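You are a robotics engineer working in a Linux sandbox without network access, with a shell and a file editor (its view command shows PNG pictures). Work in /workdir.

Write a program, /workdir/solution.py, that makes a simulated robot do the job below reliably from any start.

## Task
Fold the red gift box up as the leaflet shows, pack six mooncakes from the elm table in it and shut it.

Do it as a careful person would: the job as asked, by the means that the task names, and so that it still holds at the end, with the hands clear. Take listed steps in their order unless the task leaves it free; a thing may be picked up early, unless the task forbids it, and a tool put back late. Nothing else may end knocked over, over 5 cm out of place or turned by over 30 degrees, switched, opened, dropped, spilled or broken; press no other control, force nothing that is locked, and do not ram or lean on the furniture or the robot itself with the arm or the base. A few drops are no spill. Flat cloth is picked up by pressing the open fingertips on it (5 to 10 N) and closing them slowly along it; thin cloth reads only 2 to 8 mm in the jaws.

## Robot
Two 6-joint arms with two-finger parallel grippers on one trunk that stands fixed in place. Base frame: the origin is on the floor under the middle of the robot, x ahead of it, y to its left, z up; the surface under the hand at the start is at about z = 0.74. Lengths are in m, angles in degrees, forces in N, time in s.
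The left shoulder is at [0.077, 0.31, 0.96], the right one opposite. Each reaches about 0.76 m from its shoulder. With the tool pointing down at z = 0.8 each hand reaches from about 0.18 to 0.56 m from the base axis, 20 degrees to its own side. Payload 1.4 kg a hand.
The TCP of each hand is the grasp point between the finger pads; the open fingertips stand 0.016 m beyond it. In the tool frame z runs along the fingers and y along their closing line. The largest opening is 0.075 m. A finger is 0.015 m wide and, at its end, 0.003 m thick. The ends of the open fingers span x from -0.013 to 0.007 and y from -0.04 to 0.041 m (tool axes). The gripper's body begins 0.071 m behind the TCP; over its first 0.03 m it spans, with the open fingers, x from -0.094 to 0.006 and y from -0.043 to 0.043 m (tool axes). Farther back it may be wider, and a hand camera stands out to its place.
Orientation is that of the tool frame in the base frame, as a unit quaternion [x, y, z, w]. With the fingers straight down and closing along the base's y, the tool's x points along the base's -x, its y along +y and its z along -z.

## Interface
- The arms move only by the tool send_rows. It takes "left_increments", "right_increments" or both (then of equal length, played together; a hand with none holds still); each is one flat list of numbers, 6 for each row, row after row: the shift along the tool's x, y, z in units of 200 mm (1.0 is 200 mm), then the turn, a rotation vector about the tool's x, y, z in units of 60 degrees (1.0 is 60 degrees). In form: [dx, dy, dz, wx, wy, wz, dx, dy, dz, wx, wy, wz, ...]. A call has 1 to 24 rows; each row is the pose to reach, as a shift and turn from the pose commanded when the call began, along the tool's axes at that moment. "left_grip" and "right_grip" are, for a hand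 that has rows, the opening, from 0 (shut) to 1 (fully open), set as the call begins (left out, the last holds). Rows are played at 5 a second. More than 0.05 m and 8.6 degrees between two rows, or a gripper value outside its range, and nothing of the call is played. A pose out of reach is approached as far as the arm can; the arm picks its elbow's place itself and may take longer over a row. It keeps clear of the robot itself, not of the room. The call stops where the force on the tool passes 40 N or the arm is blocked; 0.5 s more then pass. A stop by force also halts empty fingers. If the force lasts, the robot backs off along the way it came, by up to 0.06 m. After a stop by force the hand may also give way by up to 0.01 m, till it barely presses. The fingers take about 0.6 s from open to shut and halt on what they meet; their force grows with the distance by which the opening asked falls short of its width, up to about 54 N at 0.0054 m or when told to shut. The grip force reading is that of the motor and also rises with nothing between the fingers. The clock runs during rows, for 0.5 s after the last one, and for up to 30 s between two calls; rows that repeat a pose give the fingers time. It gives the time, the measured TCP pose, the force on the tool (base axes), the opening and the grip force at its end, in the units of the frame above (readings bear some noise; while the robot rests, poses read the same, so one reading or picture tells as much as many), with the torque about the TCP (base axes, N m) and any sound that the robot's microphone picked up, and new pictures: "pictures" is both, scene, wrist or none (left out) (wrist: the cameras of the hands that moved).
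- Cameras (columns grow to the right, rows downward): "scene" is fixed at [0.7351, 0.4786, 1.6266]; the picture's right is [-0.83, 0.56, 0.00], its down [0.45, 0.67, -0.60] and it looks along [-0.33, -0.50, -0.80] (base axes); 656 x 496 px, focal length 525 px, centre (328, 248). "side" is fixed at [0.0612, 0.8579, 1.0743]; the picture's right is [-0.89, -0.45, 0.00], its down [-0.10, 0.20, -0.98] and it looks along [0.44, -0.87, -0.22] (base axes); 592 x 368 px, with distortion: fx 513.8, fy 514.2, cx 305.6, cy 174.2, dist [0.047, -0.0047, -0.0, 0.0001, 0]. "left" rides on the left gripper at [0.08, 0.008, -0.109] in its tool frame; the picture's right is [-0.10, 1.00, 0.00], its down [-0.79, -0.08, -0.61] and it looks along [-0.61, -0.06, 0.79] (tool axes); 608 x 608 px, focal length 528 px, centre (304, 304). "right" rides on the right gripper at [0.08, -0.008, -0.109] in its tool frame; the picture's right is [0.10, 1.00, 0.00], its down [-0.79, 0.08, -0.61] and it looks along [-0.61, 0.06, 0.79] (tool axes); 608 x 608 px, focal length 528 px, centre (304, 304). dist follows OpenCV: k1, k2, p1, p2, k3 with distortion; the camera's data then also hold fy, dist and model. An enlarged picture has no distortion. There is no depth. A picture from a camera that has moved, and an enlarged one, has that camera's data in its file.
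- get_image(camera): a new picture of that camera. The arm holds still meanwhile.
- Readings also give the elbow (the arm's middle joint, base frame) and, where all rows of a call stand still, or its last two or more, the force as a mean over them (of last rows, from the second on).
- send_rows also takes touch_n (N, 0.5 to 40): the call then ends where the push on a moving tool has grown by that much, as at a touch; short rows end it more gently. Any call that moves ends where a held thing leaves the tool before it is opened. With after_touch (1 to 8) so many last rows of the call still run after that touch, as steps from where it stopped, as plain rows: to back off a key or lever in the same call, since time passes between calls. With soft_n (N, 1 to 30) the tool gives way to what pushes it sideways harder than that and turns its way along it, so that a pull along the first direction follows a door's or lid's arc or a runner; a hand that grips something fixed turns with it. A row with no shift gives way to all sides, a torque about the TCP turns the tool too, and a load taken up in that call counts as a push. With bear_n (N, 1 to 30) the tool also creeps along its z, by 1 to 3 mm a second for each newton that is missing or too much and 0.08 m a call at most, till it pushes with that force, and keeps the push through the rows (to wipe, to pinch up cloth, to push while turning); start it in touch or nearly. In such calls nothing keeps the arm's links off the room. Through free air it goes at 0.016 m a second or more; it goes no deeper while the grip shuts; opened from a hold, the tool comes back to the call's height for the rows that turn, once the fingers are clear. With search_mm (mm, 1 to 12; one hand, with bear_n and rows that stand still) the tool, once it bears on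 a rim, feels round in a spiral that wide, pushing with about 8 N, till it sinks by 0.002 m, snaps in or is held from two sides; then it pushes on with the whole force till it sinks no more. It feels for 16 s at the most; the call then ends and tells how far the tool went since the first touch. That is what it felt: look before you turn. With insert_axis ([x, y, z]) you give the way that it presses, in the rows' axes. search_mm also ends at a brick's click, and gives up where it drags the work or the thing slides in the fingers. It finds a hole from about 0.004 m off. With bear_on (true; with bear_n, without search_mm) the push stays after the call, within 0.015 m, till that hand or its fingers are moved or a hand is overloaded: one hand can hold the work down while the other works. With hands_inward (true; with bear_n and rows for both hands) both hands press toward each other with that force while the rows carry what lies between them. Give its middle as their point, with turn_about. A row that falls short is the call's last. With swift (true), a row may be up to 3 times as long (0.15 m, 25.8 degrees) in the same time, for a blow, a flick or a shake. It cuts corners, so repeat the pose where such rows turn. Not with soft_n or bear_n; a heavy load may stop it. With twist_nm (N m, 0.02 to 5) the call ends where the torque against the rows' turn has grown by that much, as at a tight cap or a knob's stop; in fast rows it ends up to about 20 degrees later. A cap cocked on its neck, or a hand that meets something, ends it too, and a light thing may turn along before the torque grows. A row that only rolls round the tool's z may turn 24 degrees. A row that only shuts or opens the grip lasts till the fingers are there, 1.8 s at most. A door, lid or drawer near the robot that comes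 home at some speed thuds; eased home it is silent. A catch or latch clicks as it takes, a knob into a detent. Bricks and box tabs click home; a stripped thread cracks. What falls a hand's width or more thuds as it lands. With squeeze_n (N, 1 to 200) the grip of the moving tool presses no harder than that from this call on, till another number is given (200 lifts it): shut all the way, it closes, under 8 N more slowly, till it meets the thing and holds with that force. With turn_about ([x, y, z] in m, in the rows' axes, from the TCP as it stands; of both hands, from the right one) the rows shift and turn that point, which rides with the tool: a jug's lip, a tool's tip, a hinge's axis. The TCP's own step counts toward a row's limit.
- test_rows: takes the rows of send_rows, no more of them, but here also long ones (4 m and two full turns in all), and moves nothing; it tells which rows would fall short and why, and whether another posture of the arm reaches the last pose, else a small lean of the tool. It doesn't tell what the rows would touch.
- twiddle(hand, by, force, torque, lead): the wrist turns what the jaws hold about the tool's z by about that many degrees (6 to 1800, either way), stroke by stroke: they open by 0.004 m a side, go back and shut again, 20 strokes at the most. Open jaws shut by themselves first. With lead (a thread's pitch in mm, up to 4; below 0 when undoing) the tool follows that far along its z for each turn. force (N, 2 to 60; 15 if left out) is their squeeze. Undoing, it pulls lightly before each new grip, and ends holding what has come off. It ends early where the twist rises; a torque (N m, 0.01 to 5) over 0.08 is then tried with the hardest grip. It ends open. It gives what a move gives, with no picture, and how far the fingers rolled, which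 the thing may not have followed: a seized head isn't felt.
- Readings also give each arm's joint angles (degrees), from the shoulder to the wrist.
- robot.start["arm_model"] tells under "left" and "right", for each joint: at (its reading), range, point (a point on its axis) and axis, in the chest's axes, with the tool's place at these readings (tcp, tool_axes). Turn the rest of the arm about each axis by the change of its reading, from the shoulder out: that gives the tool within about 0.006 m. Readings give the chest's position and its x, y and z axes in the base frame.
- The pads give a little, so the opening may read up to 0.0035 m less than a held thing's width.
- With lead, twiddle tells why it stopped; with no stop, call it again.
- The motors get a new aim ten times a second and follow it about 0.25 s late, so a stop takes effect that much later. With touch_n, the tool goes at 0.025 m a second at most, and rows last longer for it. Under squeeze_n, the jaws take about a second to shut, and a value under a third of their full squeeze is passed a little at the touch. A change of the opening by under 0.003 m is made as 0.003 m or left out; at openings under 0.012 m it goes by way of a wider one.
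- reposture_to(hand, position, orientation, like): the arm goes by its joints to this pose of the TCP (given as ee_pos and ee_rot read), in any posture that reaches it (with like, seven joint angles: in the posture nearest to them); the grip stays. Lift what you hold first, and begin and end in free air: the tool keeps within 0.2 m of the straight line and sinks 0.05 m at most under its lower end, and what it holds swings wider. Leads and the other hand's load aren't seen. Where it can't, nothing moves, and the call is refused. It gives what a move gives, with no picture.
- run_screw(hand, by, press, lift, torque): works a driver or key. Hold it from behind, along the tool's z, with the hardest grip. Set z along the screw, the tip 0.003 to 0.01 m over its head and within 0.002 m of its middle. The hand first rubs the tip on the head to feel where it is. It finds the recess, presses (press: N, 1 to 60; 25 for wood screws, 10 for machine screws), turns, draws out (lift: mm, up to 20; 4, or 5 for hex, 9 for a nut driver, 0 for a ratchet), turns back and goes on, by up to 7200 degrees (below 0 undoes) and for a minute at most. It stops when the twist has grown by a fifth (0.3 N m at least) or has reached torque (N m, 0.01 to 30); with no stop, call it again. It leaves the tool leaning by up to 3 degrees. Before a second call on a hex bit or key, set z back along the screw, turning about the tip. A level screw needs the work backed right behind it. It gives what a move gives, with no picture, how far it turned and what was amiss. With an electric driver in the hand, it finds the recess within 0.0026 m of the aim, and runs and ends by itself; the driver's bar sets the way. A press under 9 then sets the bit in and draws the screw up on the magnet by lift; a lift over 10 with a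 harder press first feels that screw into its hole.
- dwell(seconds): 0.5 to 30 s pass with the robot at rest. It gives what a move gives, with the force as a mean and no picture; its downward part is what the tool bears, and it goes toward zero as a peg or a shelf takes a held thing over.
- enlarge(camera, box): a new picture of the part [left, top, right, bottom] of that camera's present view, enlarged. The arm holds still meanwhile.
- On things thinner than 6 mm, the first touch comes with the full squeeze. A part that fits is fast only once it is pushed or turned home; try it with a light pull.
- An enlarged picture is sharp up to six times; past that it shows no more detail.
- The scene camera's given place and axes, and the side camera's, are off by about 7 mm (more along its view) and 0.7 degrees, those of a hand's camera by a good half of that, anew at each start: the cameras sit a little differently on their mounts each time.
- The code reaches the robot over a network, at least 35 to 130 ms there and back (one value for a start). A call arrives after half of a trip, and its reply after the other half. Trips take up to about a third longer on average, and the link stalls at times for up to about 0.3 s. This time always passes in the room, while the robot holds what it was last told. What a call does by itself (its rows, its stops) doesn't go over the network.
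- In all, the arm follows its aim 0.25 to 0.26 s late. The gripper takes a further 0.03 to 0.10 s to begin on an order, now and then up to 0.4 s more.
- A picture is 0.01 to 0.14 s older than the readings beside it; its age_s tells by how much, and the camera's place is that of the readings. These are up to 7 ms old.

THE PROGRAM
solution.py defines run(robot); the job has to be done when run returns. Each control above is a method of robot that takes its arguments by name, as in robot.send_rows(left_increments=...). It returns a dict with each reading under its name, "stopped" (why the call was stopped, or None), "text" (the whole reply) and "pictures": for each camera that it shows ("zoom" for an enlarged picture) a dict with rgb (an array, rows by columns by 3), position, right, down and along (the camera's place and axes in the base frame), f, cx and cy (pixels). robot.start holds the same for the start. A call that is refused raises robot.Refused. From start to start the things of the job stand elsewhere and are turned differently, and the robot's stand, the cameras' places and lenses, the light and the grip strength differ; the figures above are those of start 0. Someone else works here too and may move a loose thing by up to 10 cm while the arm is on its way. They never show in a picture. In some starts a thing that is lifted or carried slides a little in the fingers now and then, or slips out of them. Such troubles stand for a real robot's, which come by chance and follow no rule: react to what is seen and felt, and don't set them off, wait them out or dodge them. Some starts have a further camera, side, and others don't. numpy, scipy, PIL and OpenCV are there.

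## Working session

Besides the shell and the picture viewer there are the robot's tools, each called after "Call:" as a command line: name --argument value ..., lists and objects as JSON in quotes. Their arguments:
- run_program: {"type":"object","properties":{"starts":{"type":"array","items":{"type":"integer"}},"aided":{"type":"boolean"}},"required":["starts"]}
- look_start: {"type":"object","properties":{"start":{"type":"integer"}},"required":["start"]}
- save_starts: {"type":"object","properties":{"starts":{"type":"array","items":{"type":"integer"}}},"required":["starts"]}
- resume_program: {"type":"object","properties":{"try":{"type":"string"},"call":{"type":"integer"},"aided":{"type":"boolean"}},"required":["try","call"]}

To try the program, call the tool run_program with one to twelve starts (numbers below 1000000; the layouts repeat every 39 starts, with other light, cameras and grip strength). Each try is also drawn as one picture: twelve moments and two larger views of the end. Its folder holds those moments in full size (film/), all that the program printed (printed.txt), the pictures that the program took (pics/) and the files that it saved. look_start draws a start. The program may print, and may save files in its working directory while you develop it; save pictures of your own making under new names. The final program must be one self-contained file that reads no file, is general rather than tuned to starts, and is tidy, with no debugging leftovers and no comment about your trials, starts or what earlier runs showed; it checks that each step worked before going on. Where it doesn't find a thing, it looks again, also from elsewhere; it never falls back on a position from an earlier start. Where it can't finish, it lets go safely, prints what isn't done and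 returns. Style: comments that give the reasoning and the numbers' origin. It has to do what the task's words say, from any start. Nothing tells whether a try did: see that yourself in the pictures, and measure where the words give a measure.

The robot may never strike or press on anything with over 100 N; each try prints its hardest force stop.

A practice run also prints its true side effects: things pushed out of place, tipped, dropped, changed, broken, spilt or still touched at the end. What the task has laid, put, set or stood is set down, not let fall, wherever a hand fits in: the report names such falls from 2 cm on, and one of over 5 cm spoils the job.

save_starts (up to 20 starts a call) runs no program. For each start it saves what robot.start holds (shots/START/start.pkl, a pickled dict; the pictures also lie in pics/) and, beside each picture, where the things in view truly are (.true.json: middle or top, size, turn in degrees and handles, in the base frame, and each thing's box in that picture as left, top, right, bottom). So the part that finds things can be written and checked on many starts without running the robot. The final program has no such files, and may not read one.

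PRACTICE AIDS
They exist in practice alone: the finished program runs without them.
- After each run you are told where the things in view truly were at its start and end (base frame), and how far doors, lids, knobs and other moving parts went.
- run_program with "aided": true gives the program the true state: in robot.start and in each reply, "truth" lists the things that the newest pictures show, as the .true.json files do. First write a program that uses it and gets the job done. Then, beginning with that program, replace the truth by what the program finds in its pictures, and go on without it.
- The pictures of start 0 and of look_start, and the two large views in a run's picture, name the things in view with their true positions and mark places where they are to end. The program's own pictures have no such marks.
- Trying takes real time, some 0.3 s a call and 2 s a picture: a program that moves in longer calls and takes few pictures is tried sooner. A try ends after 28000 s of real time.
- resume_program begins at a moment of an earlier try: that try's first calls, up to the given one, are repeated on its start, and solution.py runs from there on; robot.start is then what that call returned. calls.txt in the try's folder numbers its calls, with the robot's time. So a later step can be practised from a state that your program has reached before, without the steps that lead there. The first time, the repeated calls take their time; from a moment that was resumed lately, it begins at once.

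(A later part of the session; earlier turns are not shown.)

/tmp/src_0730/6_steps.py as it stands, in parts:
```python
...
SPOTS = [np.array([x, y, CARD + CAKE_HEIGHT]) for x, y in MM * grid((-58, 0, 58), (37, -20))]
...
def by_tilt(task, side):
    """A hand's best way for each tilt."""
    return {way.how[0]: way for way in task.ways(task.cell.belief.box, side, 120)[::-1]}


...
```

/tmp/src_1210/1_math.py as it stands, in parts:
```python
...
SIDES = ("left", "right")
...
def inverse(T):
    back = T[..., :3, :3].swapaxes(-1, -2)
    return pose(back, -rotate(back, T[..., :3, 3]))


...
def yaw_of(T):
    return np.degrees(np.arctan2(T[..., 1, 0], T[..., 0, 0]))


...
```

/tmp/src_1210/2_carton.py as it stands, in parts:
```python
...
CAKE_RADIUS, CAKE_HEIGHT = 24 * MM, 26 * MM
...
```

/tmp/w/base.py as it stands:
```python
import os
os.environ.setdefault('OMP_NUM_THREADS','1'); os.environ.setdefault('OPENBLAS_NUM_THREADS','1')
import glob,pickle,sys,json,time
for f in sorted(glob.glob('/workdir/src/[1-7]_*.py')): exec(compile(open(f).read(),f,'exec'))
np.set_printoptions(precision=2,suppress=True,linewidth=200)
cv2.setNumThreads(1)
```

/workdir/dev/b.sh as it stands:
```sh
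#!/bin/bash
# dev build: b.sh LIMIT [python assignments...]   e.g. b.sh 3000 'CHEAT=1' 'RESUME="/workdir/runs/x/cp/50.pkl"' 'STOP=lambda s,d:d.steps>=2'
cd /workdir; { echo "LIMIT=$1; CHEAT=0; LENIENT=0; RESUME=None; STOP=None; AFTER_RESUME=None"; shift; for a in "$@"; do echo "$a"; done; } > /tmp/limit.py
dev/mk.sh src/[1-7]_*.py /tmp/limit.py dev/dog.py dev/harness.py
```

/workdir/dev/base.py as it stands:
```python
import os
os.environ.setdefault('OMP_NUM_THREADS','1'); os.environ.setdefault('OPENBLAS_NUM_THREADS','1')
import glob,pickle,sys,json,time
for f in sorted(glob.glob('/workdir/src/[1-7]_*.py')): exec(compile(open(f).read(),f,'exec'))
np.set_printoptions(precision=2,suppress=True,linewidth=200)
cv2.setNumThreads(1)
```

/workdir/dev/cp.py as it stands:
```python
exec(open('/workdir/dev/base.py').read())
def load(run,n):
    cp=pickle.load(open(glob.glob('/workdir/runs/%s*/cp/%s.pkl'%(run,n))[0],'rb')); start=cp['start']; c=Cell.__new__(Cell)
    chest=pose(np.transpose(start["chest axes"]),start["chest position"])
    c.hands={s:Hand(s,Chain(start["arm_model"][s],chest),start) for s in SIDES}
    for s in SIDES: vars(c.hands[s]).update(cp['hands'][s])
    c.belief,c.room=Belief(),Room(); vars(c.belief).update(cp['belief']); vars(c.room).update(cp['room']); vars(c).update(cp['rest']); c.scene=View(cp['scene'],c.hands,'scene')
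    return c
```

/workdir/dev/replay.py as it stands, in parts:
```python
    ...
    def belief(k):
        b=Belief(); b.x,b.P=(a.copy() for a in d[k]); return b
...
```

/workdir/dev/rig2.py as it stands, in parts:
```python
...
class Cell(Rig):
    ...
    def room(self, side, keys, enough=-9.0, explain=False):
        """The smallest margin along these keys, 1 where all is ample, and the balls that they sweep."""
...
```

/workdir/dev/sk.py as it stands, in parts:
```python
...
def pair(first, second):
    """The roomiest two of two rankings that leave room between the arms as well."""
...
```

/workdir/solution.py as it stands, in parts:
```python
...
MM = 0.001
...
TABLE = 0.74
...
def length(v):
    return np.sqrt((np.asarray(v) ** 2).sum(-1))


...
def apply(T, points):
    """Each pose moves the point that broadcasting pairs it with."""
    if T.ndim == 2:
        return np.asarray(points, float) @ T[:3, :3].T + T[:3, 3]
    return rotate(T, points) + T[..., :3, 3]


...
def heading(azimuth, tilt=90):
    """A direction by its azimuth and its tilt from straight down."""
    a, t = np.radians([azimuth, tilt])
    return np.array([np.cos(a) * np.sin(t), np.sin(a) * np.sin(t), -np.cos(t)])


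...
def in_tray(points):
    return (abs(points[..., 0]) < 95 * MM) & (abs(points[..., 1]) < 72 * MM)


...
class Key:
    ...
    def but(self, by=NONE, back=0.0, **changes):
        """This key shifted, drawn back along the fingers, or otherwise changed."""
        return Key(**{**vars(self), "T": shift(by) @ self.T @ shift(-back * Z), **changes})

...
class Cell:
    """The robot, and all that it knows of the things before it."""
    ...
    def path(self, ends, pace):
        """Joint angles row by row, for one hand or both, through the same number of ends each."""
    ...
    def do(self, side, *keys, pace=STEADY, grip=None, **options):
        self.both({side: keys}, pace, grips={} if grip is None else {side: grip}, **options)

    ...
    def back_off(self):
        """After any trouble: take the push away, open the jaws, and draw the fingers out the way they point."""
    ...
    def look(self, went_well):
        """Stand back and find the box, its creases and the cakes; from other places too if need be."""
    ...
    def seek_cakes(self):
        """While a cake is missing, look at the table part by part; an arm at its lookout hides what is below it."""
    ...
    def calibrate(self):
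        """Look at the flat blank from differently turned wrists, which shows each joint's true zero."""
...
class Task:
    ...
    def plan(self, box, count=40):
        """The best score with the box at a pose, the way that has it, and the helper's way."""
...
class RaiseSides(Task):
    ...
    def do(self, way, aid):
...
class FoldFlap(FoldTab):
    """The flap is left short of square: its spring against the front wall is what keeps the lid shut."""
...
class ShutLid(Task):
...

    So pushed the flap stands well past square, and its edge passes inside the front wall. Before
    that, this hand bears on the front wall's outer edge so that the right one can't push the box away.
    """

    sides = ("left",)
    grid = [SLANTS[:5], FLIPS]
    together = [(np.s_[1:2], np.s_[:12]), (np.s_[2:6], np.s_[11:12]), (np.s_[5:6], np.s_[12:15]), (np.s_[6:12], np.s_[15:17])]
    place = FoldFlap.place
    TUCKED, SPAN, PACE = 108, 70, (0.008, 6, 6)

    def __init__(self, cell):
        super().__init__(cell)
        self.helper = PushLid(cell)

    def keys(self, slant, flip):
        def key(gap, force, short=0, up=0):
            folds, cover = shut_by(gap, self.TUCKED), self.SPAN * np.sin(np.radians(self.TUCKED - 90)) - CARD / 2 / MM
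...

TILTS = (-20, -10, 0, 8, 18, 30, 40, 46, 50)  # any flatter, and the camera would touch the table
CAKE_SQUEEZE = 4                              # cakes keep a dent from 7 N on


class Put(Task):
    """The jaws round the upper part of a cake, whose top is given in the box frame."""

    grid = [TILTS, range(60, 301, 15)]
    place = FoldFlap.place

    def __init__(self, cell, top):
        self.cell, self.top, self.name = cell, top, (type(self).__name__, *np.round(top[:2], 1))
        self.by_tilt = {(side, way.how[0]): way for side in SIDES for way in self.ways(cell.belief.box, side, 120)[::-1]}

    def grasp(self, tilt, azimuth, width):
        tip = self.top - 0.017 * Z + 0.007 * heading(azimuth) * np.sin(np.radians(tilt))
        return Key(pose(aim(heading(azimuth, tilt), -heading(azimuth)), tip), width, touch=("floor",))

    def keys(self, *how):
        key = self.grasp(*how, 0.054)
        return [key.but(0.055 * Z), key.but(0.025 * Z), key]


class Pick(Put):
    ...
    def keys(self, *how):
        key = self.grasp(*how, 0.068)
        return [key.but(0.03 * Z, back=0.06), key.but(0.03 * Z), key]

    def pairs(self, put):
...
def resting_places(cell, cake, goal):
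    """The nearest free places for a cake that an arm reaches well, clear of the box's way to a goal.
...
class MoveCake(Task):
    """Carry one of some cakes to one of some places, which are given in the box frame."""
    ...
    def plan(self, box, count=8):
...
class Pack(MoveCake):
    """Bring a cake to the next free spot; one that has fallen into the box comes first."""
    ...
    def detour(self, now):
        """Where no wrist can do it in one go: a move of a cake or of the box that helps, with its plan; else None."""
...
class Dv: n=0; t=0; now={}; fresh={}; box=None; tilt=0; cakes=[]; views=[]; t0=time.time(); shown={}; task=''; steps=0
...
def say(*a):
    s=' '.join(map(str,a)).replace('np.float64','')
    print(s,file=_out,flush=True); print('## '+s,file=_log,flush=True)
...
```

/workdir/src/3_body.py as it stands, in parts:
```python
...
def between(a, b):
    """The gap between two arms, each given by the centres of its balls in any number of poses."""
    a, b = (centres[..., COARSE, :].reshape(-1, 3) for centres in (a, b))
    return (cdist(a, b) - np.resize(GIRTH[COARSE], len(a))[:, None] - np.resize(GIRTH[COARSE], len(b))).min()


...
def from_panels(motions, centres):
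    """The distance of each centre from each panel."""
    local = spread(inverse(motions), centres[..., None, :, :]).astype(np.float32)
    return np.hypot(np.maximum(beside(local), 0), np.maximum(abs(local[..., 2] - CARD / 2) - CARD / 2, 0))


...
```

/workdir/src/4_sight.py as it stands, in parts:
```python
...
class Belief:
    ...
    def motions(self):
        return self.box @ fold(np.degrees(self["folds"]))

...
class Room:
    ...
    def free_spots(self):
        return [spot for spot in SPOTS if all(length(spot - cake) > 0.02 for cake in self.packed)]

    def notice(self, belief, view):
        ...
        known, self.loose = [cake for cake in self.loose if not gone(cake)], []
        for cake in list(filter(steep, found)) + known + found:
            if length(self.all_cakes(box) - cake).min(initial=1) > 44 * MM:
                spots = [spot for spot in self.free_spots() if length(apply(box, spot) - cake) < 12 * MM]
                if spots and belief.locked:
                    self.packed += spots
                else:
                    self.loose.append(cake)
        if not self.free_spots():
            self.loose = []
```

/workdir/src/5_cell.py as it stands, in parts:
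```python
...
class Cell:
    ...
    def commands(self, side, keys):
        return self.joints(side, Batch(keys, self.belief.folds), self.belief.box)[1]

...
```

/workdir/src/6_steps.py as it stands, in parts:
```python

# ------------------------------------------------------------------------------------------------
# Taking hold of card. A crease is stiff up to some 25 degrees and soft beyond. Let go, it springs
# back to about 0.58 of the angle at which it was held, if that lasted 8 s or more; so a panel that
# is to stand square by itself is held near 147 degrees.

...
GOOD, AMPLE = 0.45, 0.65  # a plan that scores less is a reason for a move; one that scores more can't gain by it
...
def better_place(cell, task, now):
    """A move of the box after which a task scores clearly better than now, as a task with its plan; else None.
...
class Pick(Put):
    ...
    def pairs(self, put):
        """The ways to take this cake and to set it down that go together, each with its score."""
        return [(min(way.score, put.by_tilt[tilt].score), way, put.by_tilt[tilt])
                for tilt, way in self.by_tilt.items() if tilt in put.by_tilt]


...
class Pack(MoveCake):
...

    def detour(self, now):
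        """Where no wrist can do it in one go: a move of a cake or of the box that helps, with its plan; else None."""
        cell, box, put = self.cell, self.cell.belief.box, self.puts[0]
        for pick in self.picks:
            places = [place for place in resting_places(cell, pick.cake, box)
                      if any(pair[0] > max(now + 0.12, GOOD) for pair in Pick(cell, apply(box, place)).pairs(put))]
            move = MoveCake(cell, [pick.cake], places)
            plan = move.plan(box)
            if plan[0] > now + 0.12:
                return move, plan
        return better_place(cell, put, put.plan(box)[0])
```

```bash
cd /workdir; ls runs/107_start129/pics | tail -50 | grep png | tr '\n' ' '; ls runs/107_start129/film; python3 - <<'E'
import pickle,numpy as np
np.set_printoptions(precision=1,suppress=True,linewidth=200)
for n in (467,478,488):
    cp=pickle.load(open('/workdir/runs/107_start129/cp/%d.pkl'%n,'rb')) if 0 else None
E
```

```text
516_left.png 517_right.png 519_right.png 526_zoom.png 527_left.png 528_right.png 530_right.png 536_zoom.png 537_left.png 538_right.png 539_zoom.png 541_left.png 542_right.png 543_zoom.png 544_left.png 545_right.png 546_zoom.png 547_left.png 548_right.png 549_zoom.png 550_left.png 551_right.png 552_zoom.png 553_left.png 554_right.png 00_0s.png
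01_44s.png
02_69s.png
03_109s.png
04_174s.png
05_227s.png
06_320s.png
07_408s.png
08_565s.png
09_785s.png
10_877s.png
11_992s.png
```

```bash
cd /workdir; cat > /tmp/m9.py <<'E'
exec(open('/workdir/dev/cp.py').read())
np.set_printoptions(precision=1,suppress=True,linewidth=200)
c=load('107_start129',467); print(np.round(c.room.loose,3),c.room.end,c.room.leaflet.min(0)*1000,c.room.leaflet.max(0)*1000)
cake=max(c.room.loose,key=lambda k:k[0]); p=Pick(c,cake)
for how in ((46,195),(50,195),(40,195)):
    keys=p.keys(*how); print(how,c.commands('right',keys))
h=c.hands['right']; print(h.q,h.command); print(c.belief['right','base']*1000, np.degrees(c.belief['right','base'][:3]))
for f in sorted(glob.glob('/workdir/runs/107_start129/rec/04[78]*')):
    r=pickle.load(open(f,'rb'))
    for v in r['views']: print(f[-14:],v['call'],v['name'],v['hands']['right']['q'])
E
python3 /tmp/m9.py
```

```text
[[ 0.7 -0.2  0.8]
 [ 0.4 -0.   0.8]] -0.43 [ 760. -122.  743.] [790.  74. 797.]
(46, 195) [[ 9.  60.  57.3 13.8 91.8  5.6]
 [ 8.8 86.1 14.6 30.4 91.7  5.5]
 [ 8.8 87.  19.6 24.5 91.7  5.5]]
(50, 195) [[ 9.  56.7 67.1  3.3 92.   5.5]
 [ 8.9 74.9 39.9 12.2 91.8  5.4]
 [ 8.9 78.3 40.1  8.7 91.8  5.4]]
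(40, 195) [[ 8.9 69.6 34.1 33.4 91.7  5.7]
 [ nan  nan  nan  nan  nan  nan]
 [ nan  nan  nan  nan  nan  nan]]
[ 13.7 -10.9 112.8  52.2  63.4 -35.5] [ 13.7 -10.9 112.8  52.2  63.4 -35.5]
[ 1.2 -0.1 -1.4  1.3 -4.1 -0. ] [ 0.1 -0.  -0.1]
/0478_look.pkl 476 scene [ 14.5 -12.8 115.4  49.3  64.2 -34.6]
/0478_look.pkl 477 left [ 14.5 -12.8 115.4  49.3  64.2 -34.6]
/0478_look.pkl 478 right [ 14.5 -12.8 115.4  49.3  64.2 -34.6]
/0488_look.pkl 486 scene [ 14.9 -11.  113.1  51.9  63.9 -34.2]
/0488_look.pkl 487 left [ 14.9 -11.  113.1  51.9  63.9 -34.2]
/0488_look.pkl 488 right [ 14.9 -11.  113.1  51.9  63.9 -34.2]
```

```bash
cd /workdir; cat > /tmp/e1.py <<'E'
import sys; sys.path.insert(0,'/workdir/dev'); from ed import *
sub(6,'''TILTS = (-20, -10, 0, 8, 18, 30, 40, 46, 50)  # any flatter, and the camera would touch the table
CAKE_SQUEEZE = 4                              # cakes keep a dent from 7 N on
''','''CAKE_SQUEEZE = 4  # cakes keep a dent from 7 N on
TILTS = (-20, -10, 0, 8, 18, 30, 40, 46, 50)
# For a cake at the end of the arm's reach the fingertips stop short of its middle, and they stay higher
# to keep the camera off the table. That will do to draw it nearer, but not to pack it.
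FAR_TILTS = (52, 53)
GRASPS = np.array([(-20, -2.5, 17), (46, 5, 17), (50, 3, 14), (52, -2, 12), (53, -7, 11)])  # tilt, mm beyond, mm down
''')
sub(6,'''    grid = [TILTS, range(60, 301, 15)]
    place = FoldFlap.place
''','''    place = FoldFlap.place
''')
sub(6,'''        self.by_tilt = {(side''','''        self.grid = [TILTS if in_tray(top) else TILTS + FAR_TILTS, range(60, 301, 15)]
        self.by_tilt = {(side''')
sub(6,'''        tip = self.top - 0.017 * Z + 0.007 * heading(azimuth) * np.sin(np.radians(tilt))
''','''        beyond, down = (MM * np.interp(tilt, GRASPS[:, 0], values) for values in GRASPS.T[1:])
        tip = self.top + beyond * heading(azimuth) - down * Z
''')
sub(6,'''        return [key.but(0.03 * Z, back=0.06), key.but(0.03 * Z), key]
''','''        return [key.but(0.03 * Z, back=0.06), key.but(0.024 * Z, back=0.008), key]
''')
E
python3 /tmp/e1.py; cat > /tmp/exp.py <<'E'
def run(robot):
    c=Cell(robot); c.calibrate()
    with contextlib.suppress(Trouble): c.seek_cakes()
    for go in range(3):
        cake=max([k for k in c.room.loose if k[1]<0],key=lambda k:length(k[:2]-[.06,-.3]))
        say('far',(cake*1000).round(),'r %.3f'%length(cake[:2]-[.06,-.3]),'true',[k[:3] for k in Dv.cakes if k[0]>.55 and k[1]<0])
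        if length(cake[:2]-[.06,-.3])<0.63: break
        m=MoveCake(c,[cake],resting_places(c,cake,c.belief.box)); score,way,aid=m.plan(c.belief.box)
        if way is None: say('no way'); break
        say('q3',c.commands(way.side,way.task.keys(*way.how))[:,2])
        try: m.do(way,aid); ok=True
        except Trouble: c.back_off(); ok=False
        c.look(ok)
    side='right'; h=c.hands[side]
    free=apply(c.belief.box,resting_places(c,np.array([.62,-.3,TABLE+.026]),c.belief.box)[0])
E
dev/b.sh 900 "$(cat /tmp/exp.py)"; python3 -c "import ast;ast.parse(open('/workdir/solution.py').read())"; cat > /tmp/m9.py <<'E'
exec(open('/workdir/dev/cp.py').read())
np.set_printoptions(precision=1,suppress=True,linewidth=200)
import re
for run in ('107_start125','107_start129'):
    out=open('/workdir/runs/%s/out.txt'%run).read(); n=int(re.findall(r'look@(\d+)[^\n]*cakes [12]\+5',out)[0]); c=load(run,n)
    cake=max(c.room.loose,key=lambda k:k[0]); p=Pick(c,cake); print(cake*1000)
    for k,w in p.by_tilt.items(): print(k,w.how,'%.2f'%w.score,c.commands(k[0],p.keys(*w.how))[:,2])
    t=Pack(c); s=t.plan(c.belief.box); print('pack',s[0]); m=t.detour(s[0]); print(m and (m[0].name,m[1][0],m[1][1].how,m[1][2].how,apply(c.belief.box,m[1][2].task.top)*1000))
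E
python3 /tmp/m9.py
```

```text
[ 746.7 -245.9  766. ]
('right', 50) (50, 195) 0.21 [60.8 31.8 19. ]
('right', 53) (53, 210) 0.25 [66.9 44.8 39.5]
('right', 52) (52, 210) 0.40 [62.5 37.2 29.8]
pack -0.030059739172745143
('MoveCake', np.float64(0.40408440147142743), (52, 210), (52, 255), array([ 548., -240.,  766.]))
[ 735.1 -209.9  766. ]
('right', 46) (46, 195) 0.23 [57.3 29.9 19.7]
('right', 53) (53, 225) 0.25 [62.8 44.  39.7]
('right', 52) (52, 225) 0.41 [58.7 37.4 32. ]
('right', 50) (50, 210) 0.72 [64.8 43.1 38.1]
pack 0.05189567890688111
None
```

```bash
cd /workdir; cat > /tmp/m9.py <<'E'
exec(open('/workdir/dev/cp.py').read())
np.set_printoptions(precision=1,suppress=True,linewidth=200)
c=load('107_start129',467); box=c.belief.box; t=Pack(c); put=t.puts[0]
print({k:round(w.score,2) for k,w in put.by_tilt.items()})
for pick in t.picks:
    print(pick.cake*1000,{k:round(w.score,2) for k,w in pick.by_tilt.items()})
    for place in resting_places(c,pick.cake,box):
        p=Pick(c,apply(box,place)); m=MoveCake(c,[pick.cake],[place]); pl=m.plan(box)
        print('  ',apply(box,place)*1000,round(max([x[0] for x in p.pairs(put)],default=-9),2),round(pl[0],2),pl[1] and pl[1].how)
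E
python3 /tmp/m9.py | sed 's/np.float64//g'
```

```text
{('left', 46): (0.06), ('left', 50): (-0.07), ('left', 40): (0.03), ('left', -20): (-0.14), ('left', -10): (0.13), ('left', 0): (0.33), ('left', 30): (0.4), ('left', 8): (0.58), ('left', 18): (0.71), ('right', 46): (0.05), ('right', 50): (-0.06), ('right', 40): (0.02), ('right', 30): (0.16), ('right', -20): (-0.57), ('right', -10): (-0.57)}
[ 735.1 -209.9  766. ] {('right', 46): (0.23), ('right', 53): (0.25), ('right', 52): (0.41), ('right', 50): (0.72)}
   [ 537.2 -268.2  766. ] 0.16 0.72 (50, 210)
   [ 544. -270.  766.] 0.16 0.72 (50, 210)
   [ 544. -240.  766.] 0.16 0.72 (50, 210)
   [ 514. -210.  766.] 0.16 0.72 (50, 210)
   [ 514. -180.  766.] 0.16 0.72 (50, 210)
   [ 514. -240.  766.] 0.16 0.72 (50, 210)
   [ 544. -300.  766.] 0.16 0.72 (50, 210)
   [ 544. -210.  766.] 0.16 0.72 (50, 210)
[371.6 -20.6 766. ] {('left', 52): (-0.7), ('left', 53): (-0.13), ('left', 50): (-0.84), ('left', 30): (-1.0), ('left', 46): (-0.94), ('left', 18): (-1.04), ('left', 0): (-1.02), ('left', -10): (-1.02), ('left', -20): (-1.0), ('left', 8): (-1.09), ('left', 40): (-0.88), ('right', 53): (-0.94), ('right', 30): (-1.09), ('right', 40): (-1.12), ('right', 46): (-1.03), ('right', 18): (-0.92), ('right', -10): (-1.02), ('right', 8): (-1.1), ('right', 0): (-1.02), ('right', 52): (-1.0), ('right', 50): (-1.11), ('right', -20): (-0.74)}
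   [ 394. -120.  766.] 0.05 -0.94 (53, 150)
   [ 424. -120.  766.] -0.06 -0.94 (53, 150)
   [ 454. -120.  766.] -0.06 -0.94 (53, 150)
   [ 394. -150.  766.] 0.38 -0.13 (53, 120)
   [ 424. -150.  766.] 0.05 -0.13 (53, 120)
   [ 454. -150.  766.] 0.05 -0.28 (53, 120)
   [ 394. -180.  766.] 0.4 -0.13 (53, 120)
   [ 424. -180.  766.] 0.4 -0.13 (53, 120)
```

```bash
cd /workdir; grep -E "look@|calibrate@" runs/107_start129/out.txt | awk '{print $1,$NF}' | tr '\n' ' '; echo; for f in runs/10[037]_start*/out.txt; do n=$(grep -E "look@" $f | awk '{split($NF,a,"+"); if (a[1]+a[2]>6) k++} END {print k+0}'); echo -n "$(basename $(dirname $f)):$n "; done; echo; cat > /tmp/m9.py <<'E'
exec(open('/workdir/dev/cp.py').read())
c=load('107_start129',467); box=c.belief.box
for k in c.room.loose: print(k, from_panels(c.belief.motions(), k - np.outer([0, 0.012], Z)).min(), apply(inverse(box),k))
E
python3 /tmp/m9.py; grep -n "def find_cakes" -B32 -A40 src/4_sight.py
```

```text
calibrate@20 6+0 look@29 6+0 look@50 6+0 look@77 6+0 look@90 6+0 look@108 6+0 look@119 6+0 look@135 6+0 look@146 6+0 look@163 6+0 look@179 6+0 look@190 6+0 look@207 6+0 look@218 6+0 look@249 6+0 look@290 6+0 look@313 6+0 look@324 7+0 look@342 7+0 look@353 7+0 look@371 7+0 look@382 7+0 look@400 7+0 look@413 6+1 look@426 5+2 look@439 4+3 look@453 3+4 look@467 2+5 look@478 2+5 look@488 2+5 look@491 2+5 look@494 2+5 look@497 2+5 look@500 2+5 look@503 2+5 
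100_start63:0 100_start64:0 100_start65:0 100_start67:1 100_start68:2 100_start70:0 100_start72:0 100_start76:0 100_start77:0 100_start92:0 103_start117:0 103_start118:0 103_start119:0 103_start120:0 103_start121:0 103_start122:0 103_start123:0 103_start124:16 103_start64:0 103_start65:0 107_start125:0 107_start126:0 107_start127:0 107_start128:12 107_start129:18 107_start130:0 107_start131:0 107_start132:0 107_start133:0 107_start134:0 
[ 0.74 -0.21  0.77] 0.20455857 [-0.33  0.28  0.03]
[ 0.37 -0.02  0.77] 0.011456069 [0.06 0.15 0.03]
449-# The table from above: pictures are laid onto a level grid of cells.
450-
451-CELL = 2 * MM
452-COOLEST = -0.33  # of wood, against its usual warmth; grey things are at about -0.55
453-CELLS = np.stack(np.meshgrid(np.arange(0.1, 0.8, CELL), np.arange(-0.64, 0.52, CELL), indexing="ij"), -1)
454-
455-
456-def from_above(belief, view, height):
457-    """For each cell at a height: whether the picture shows it, its warmth over the wood's, and its redness."""
458-    pixels = view.project(belief.camera(view)[0], np.dstack([CELLS, np.full(CELLS.shape[:2], height)]))
459-    pixels = np.clip(pixels, -9, 9999).astype(np.float32)
460-    free, warm, red = (cv2.remap(image, pixels, None, cv2.INTER_LINEAR) for image in (view.free, view.warm, view.red))
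461-    wood = view.warm[(view.red < 0.05) & (view.warm > 0.25) & (view.free > 0)]
462-    return free > 0, warm - (np.median(wood) if len(wood) > 500 else 0.55), red
463-
464-
465-def disc_mean(image, radius):
466-    reach = np.arange(-int(radius / CELL), int(radius / CELL) + 1) * CELL
467-    disc = (np.hypot(*np.meshgrid(reach, reach)) <= radius).astype(np.float32)
468-    return cv2.filter2D(image.astype(np.float32), -1, disc / disc.sum())
469-
470-
471-def over_wood(free, warm, red):
472-    """Warmth over that of the wood close by: the window's light makes parts of the table cooler."""
473-    wood = free & (red < RED / 2) & (warm > COOLEST)
474-    for _ in range(3):
475-        total, count = (cv2.GaussianBlur(np.float32(values * wood), (0, 0), 25 * MM / CELL) for values in (warm, 1))
476-        level = total / (count + 0.02)
477-        wood &= warm < level + 0.12
478-    return warm - level
479-
480-
481:def find_cakes(belief, view):
482-    """Cakes, and the cells where there is bare wood or card.
483-
484-    A cake is warmer than the wood, and its warmth varies with its pattern. Seen aslant it is an
485-    oblong, but only the cells of its round base look like pastry both low down and high up. In the
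486-    tray's shade warmth tells little, but there all that isn't red is cake.
487-    """
488-    (free, warm, red), (free_low, warm_low, red_low) = (from_above(belief, view, TABLE + h * CAKE_HEIGHT) for h in (0.85, 0.2))
489-    warm, warm_low, free = over_wood(free, warm, red), over_wood(free_low, warm_low, red_low), free & free_low
490-    tray = in_tray((CELLS - belief.box[:2, 3]) @ belief.box[:2, :2])
491-    plain = free & (np.maximum(red, red_low) < RED)
492-    pastry = plain & (np.minimum(warm, warm_low) > 0.1)
493-    # A sheen can make a cake's top as cool as the wood, so holes are closed.
494-    pastry = plain & (tray | (disc_mean(disc_mean(pastry, 10 * MM) > 0.01, 10 * MM) > 0.99))
495-    inner, outer = disc_mean(pastry, 20 * MM), disc_mean(pastry, 40 * MM)
496-    mottled = disc_mean(abs(warm - cv2.GaussianBlur(warm, (0, 0), 3)) * pastry, 20 * MM)
497-    likeness = cv2.GaussianBlur(inner - 0.5 * outer, (0, 0), 1)
498-    peaks = ((likeness == ndimage.maximum_filter(likeness, 17)) & (inner > 0.72) & (inner - outer > 0.3)
499-             & (mottled > 0.045) & (disc_mean(free, 28 * MM) > 0.95))
500-    cakes, points = [], CELLS[pastry]
501-    for cake in CELLS[peaks]:
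502-        for _ in range(3):
503-            cake = points[length(points - cake) < 28 * MM].mean(0)
504-        if all(length(cake - other) > 35 * MM for other in cakes):
505-            cakes.append(cake)
506-    bare = disc_mean(free & (~tray & (abs(warm) < 0.17) & (red < RED / 2) | (red > RED)), 16 * MM) > 0.85
507-    return [np.append(cake, TABLE + CAKE_HEIGHT) for cake in cakes], bare
508-
509-
510-def cell_of(point):
511-    return tuple(np.clip(np.rint((point[:2] - CELLS[0, 0]) / CELL).astype(int), 0, np.array(CELLS.shape[:2]) - 1))
512-
513-
514-def in_tray(points):
515-    return (abs(points[..., 0]) < 95 * MM) & (abs(points[..., 1]) < 72 * MM)
516-
517-
518-class Room:
519-    """The table's near edge, its right end (a wall stands there), the leaflet, and the cakes.
520-
521-    Loose cakes are kept in the base frame and packed ones in the box frame, by the middles of their tops.
```

```bash
cd /workdir; cat > /tmp/e2.py <<'E'
import sys; sys.path.insert(0,'/workdir/dev'); from ed import *
sub(4,'''        if not self.free_spots():
            self.loose = []''','''        # There are only six. The shade under the lid can pass for another, and no picture would refute that one.
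        if len(self.loose) + len(self.packed) > len(SPOTS):
            self.loose = [cake for cake in self.loose if self.free_spots() and (
                in_tray(apply(inverse(box), cake)) or from_panels(belief.motions(), cake[None]).min() > CAKE_RADIUS)]''')
between(6,'''    def detour(self, now):''','''

# ------------------------------------------------------------------------------------------------
# The job.''','''XXX''') if 0 else None
s=open('/workdir/src/6_steps.py').read()
i=s.index('    def detour(self, now):')
s=s[:i]+'''    def staging(self, now, wanted):
        """The move of a cake to a place from which it can be packed with a score, and its plan; else None."""
        cell, box = self.cell, self.cell.belief.box
        for pick in self.picks:
            places = [place for place in resting_places(cell, pick.cake, box)
                      if any(pair[0] > wanted for pair in Pick(cell, apply(box, place)).pairs(self.puts[0]))]
            move = MoveCake(cell, [pick.cake], places)
            plan = move.plan(box)
            if plan[0] > max(now + 0.12, -0.3):
                return move, plan
        return None

    def detour(self, now):
        """Where no wrist can do it in one go: a move of a cake or of the box that helps, with its plan; else None."""
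        put = self.puts[0]
        put.sides = sorted({way.side for pick in self.picks for way in pick.by_tilt.values() if way.score > 0}) or SIDES
        return (self.staging(now, max(now + 0.12, GOOD)) or better_place(self.cell, put, put.plan(self.cell.belief.box)[0])
                or self.staging(now, max(now + 0.12, 0)))
'''
open('/workdir/src/6_steps.py','w').write(s)
E
python3 /tmp/e2.py; cat > /tmp/m9.py <<'E'
exec(open('/workdir/dev/cp.py').read())
np.set_printoptions(precision=1,suppress=True,linewidth=200)
import re,time
c=load('107_start129',467); c.room.loose=c.room.loose[:1]; t0=time.time()
t=Pack(c); s=t.plan(c.belief.box); print('pack',s[0]); m=t.detour(s[0]); print(m and (m[0].name,m[1][0],m[1][1].how,m[0].goal[:2,3]*1000,yaw_of(m[0].goal)),time.time()-t0)
E
python3 /tmp/m9.py; dev/b.sh 900 "$(cat /tmp/exp.py)"
```

```text
pack 0.05189567890688111
('Carry', np.float64(0.8261339651270118), ('front', 0.04, 35, -1), array([450.,  60.]), np.float64(172.00000011720812)) 1.712026596069336
```

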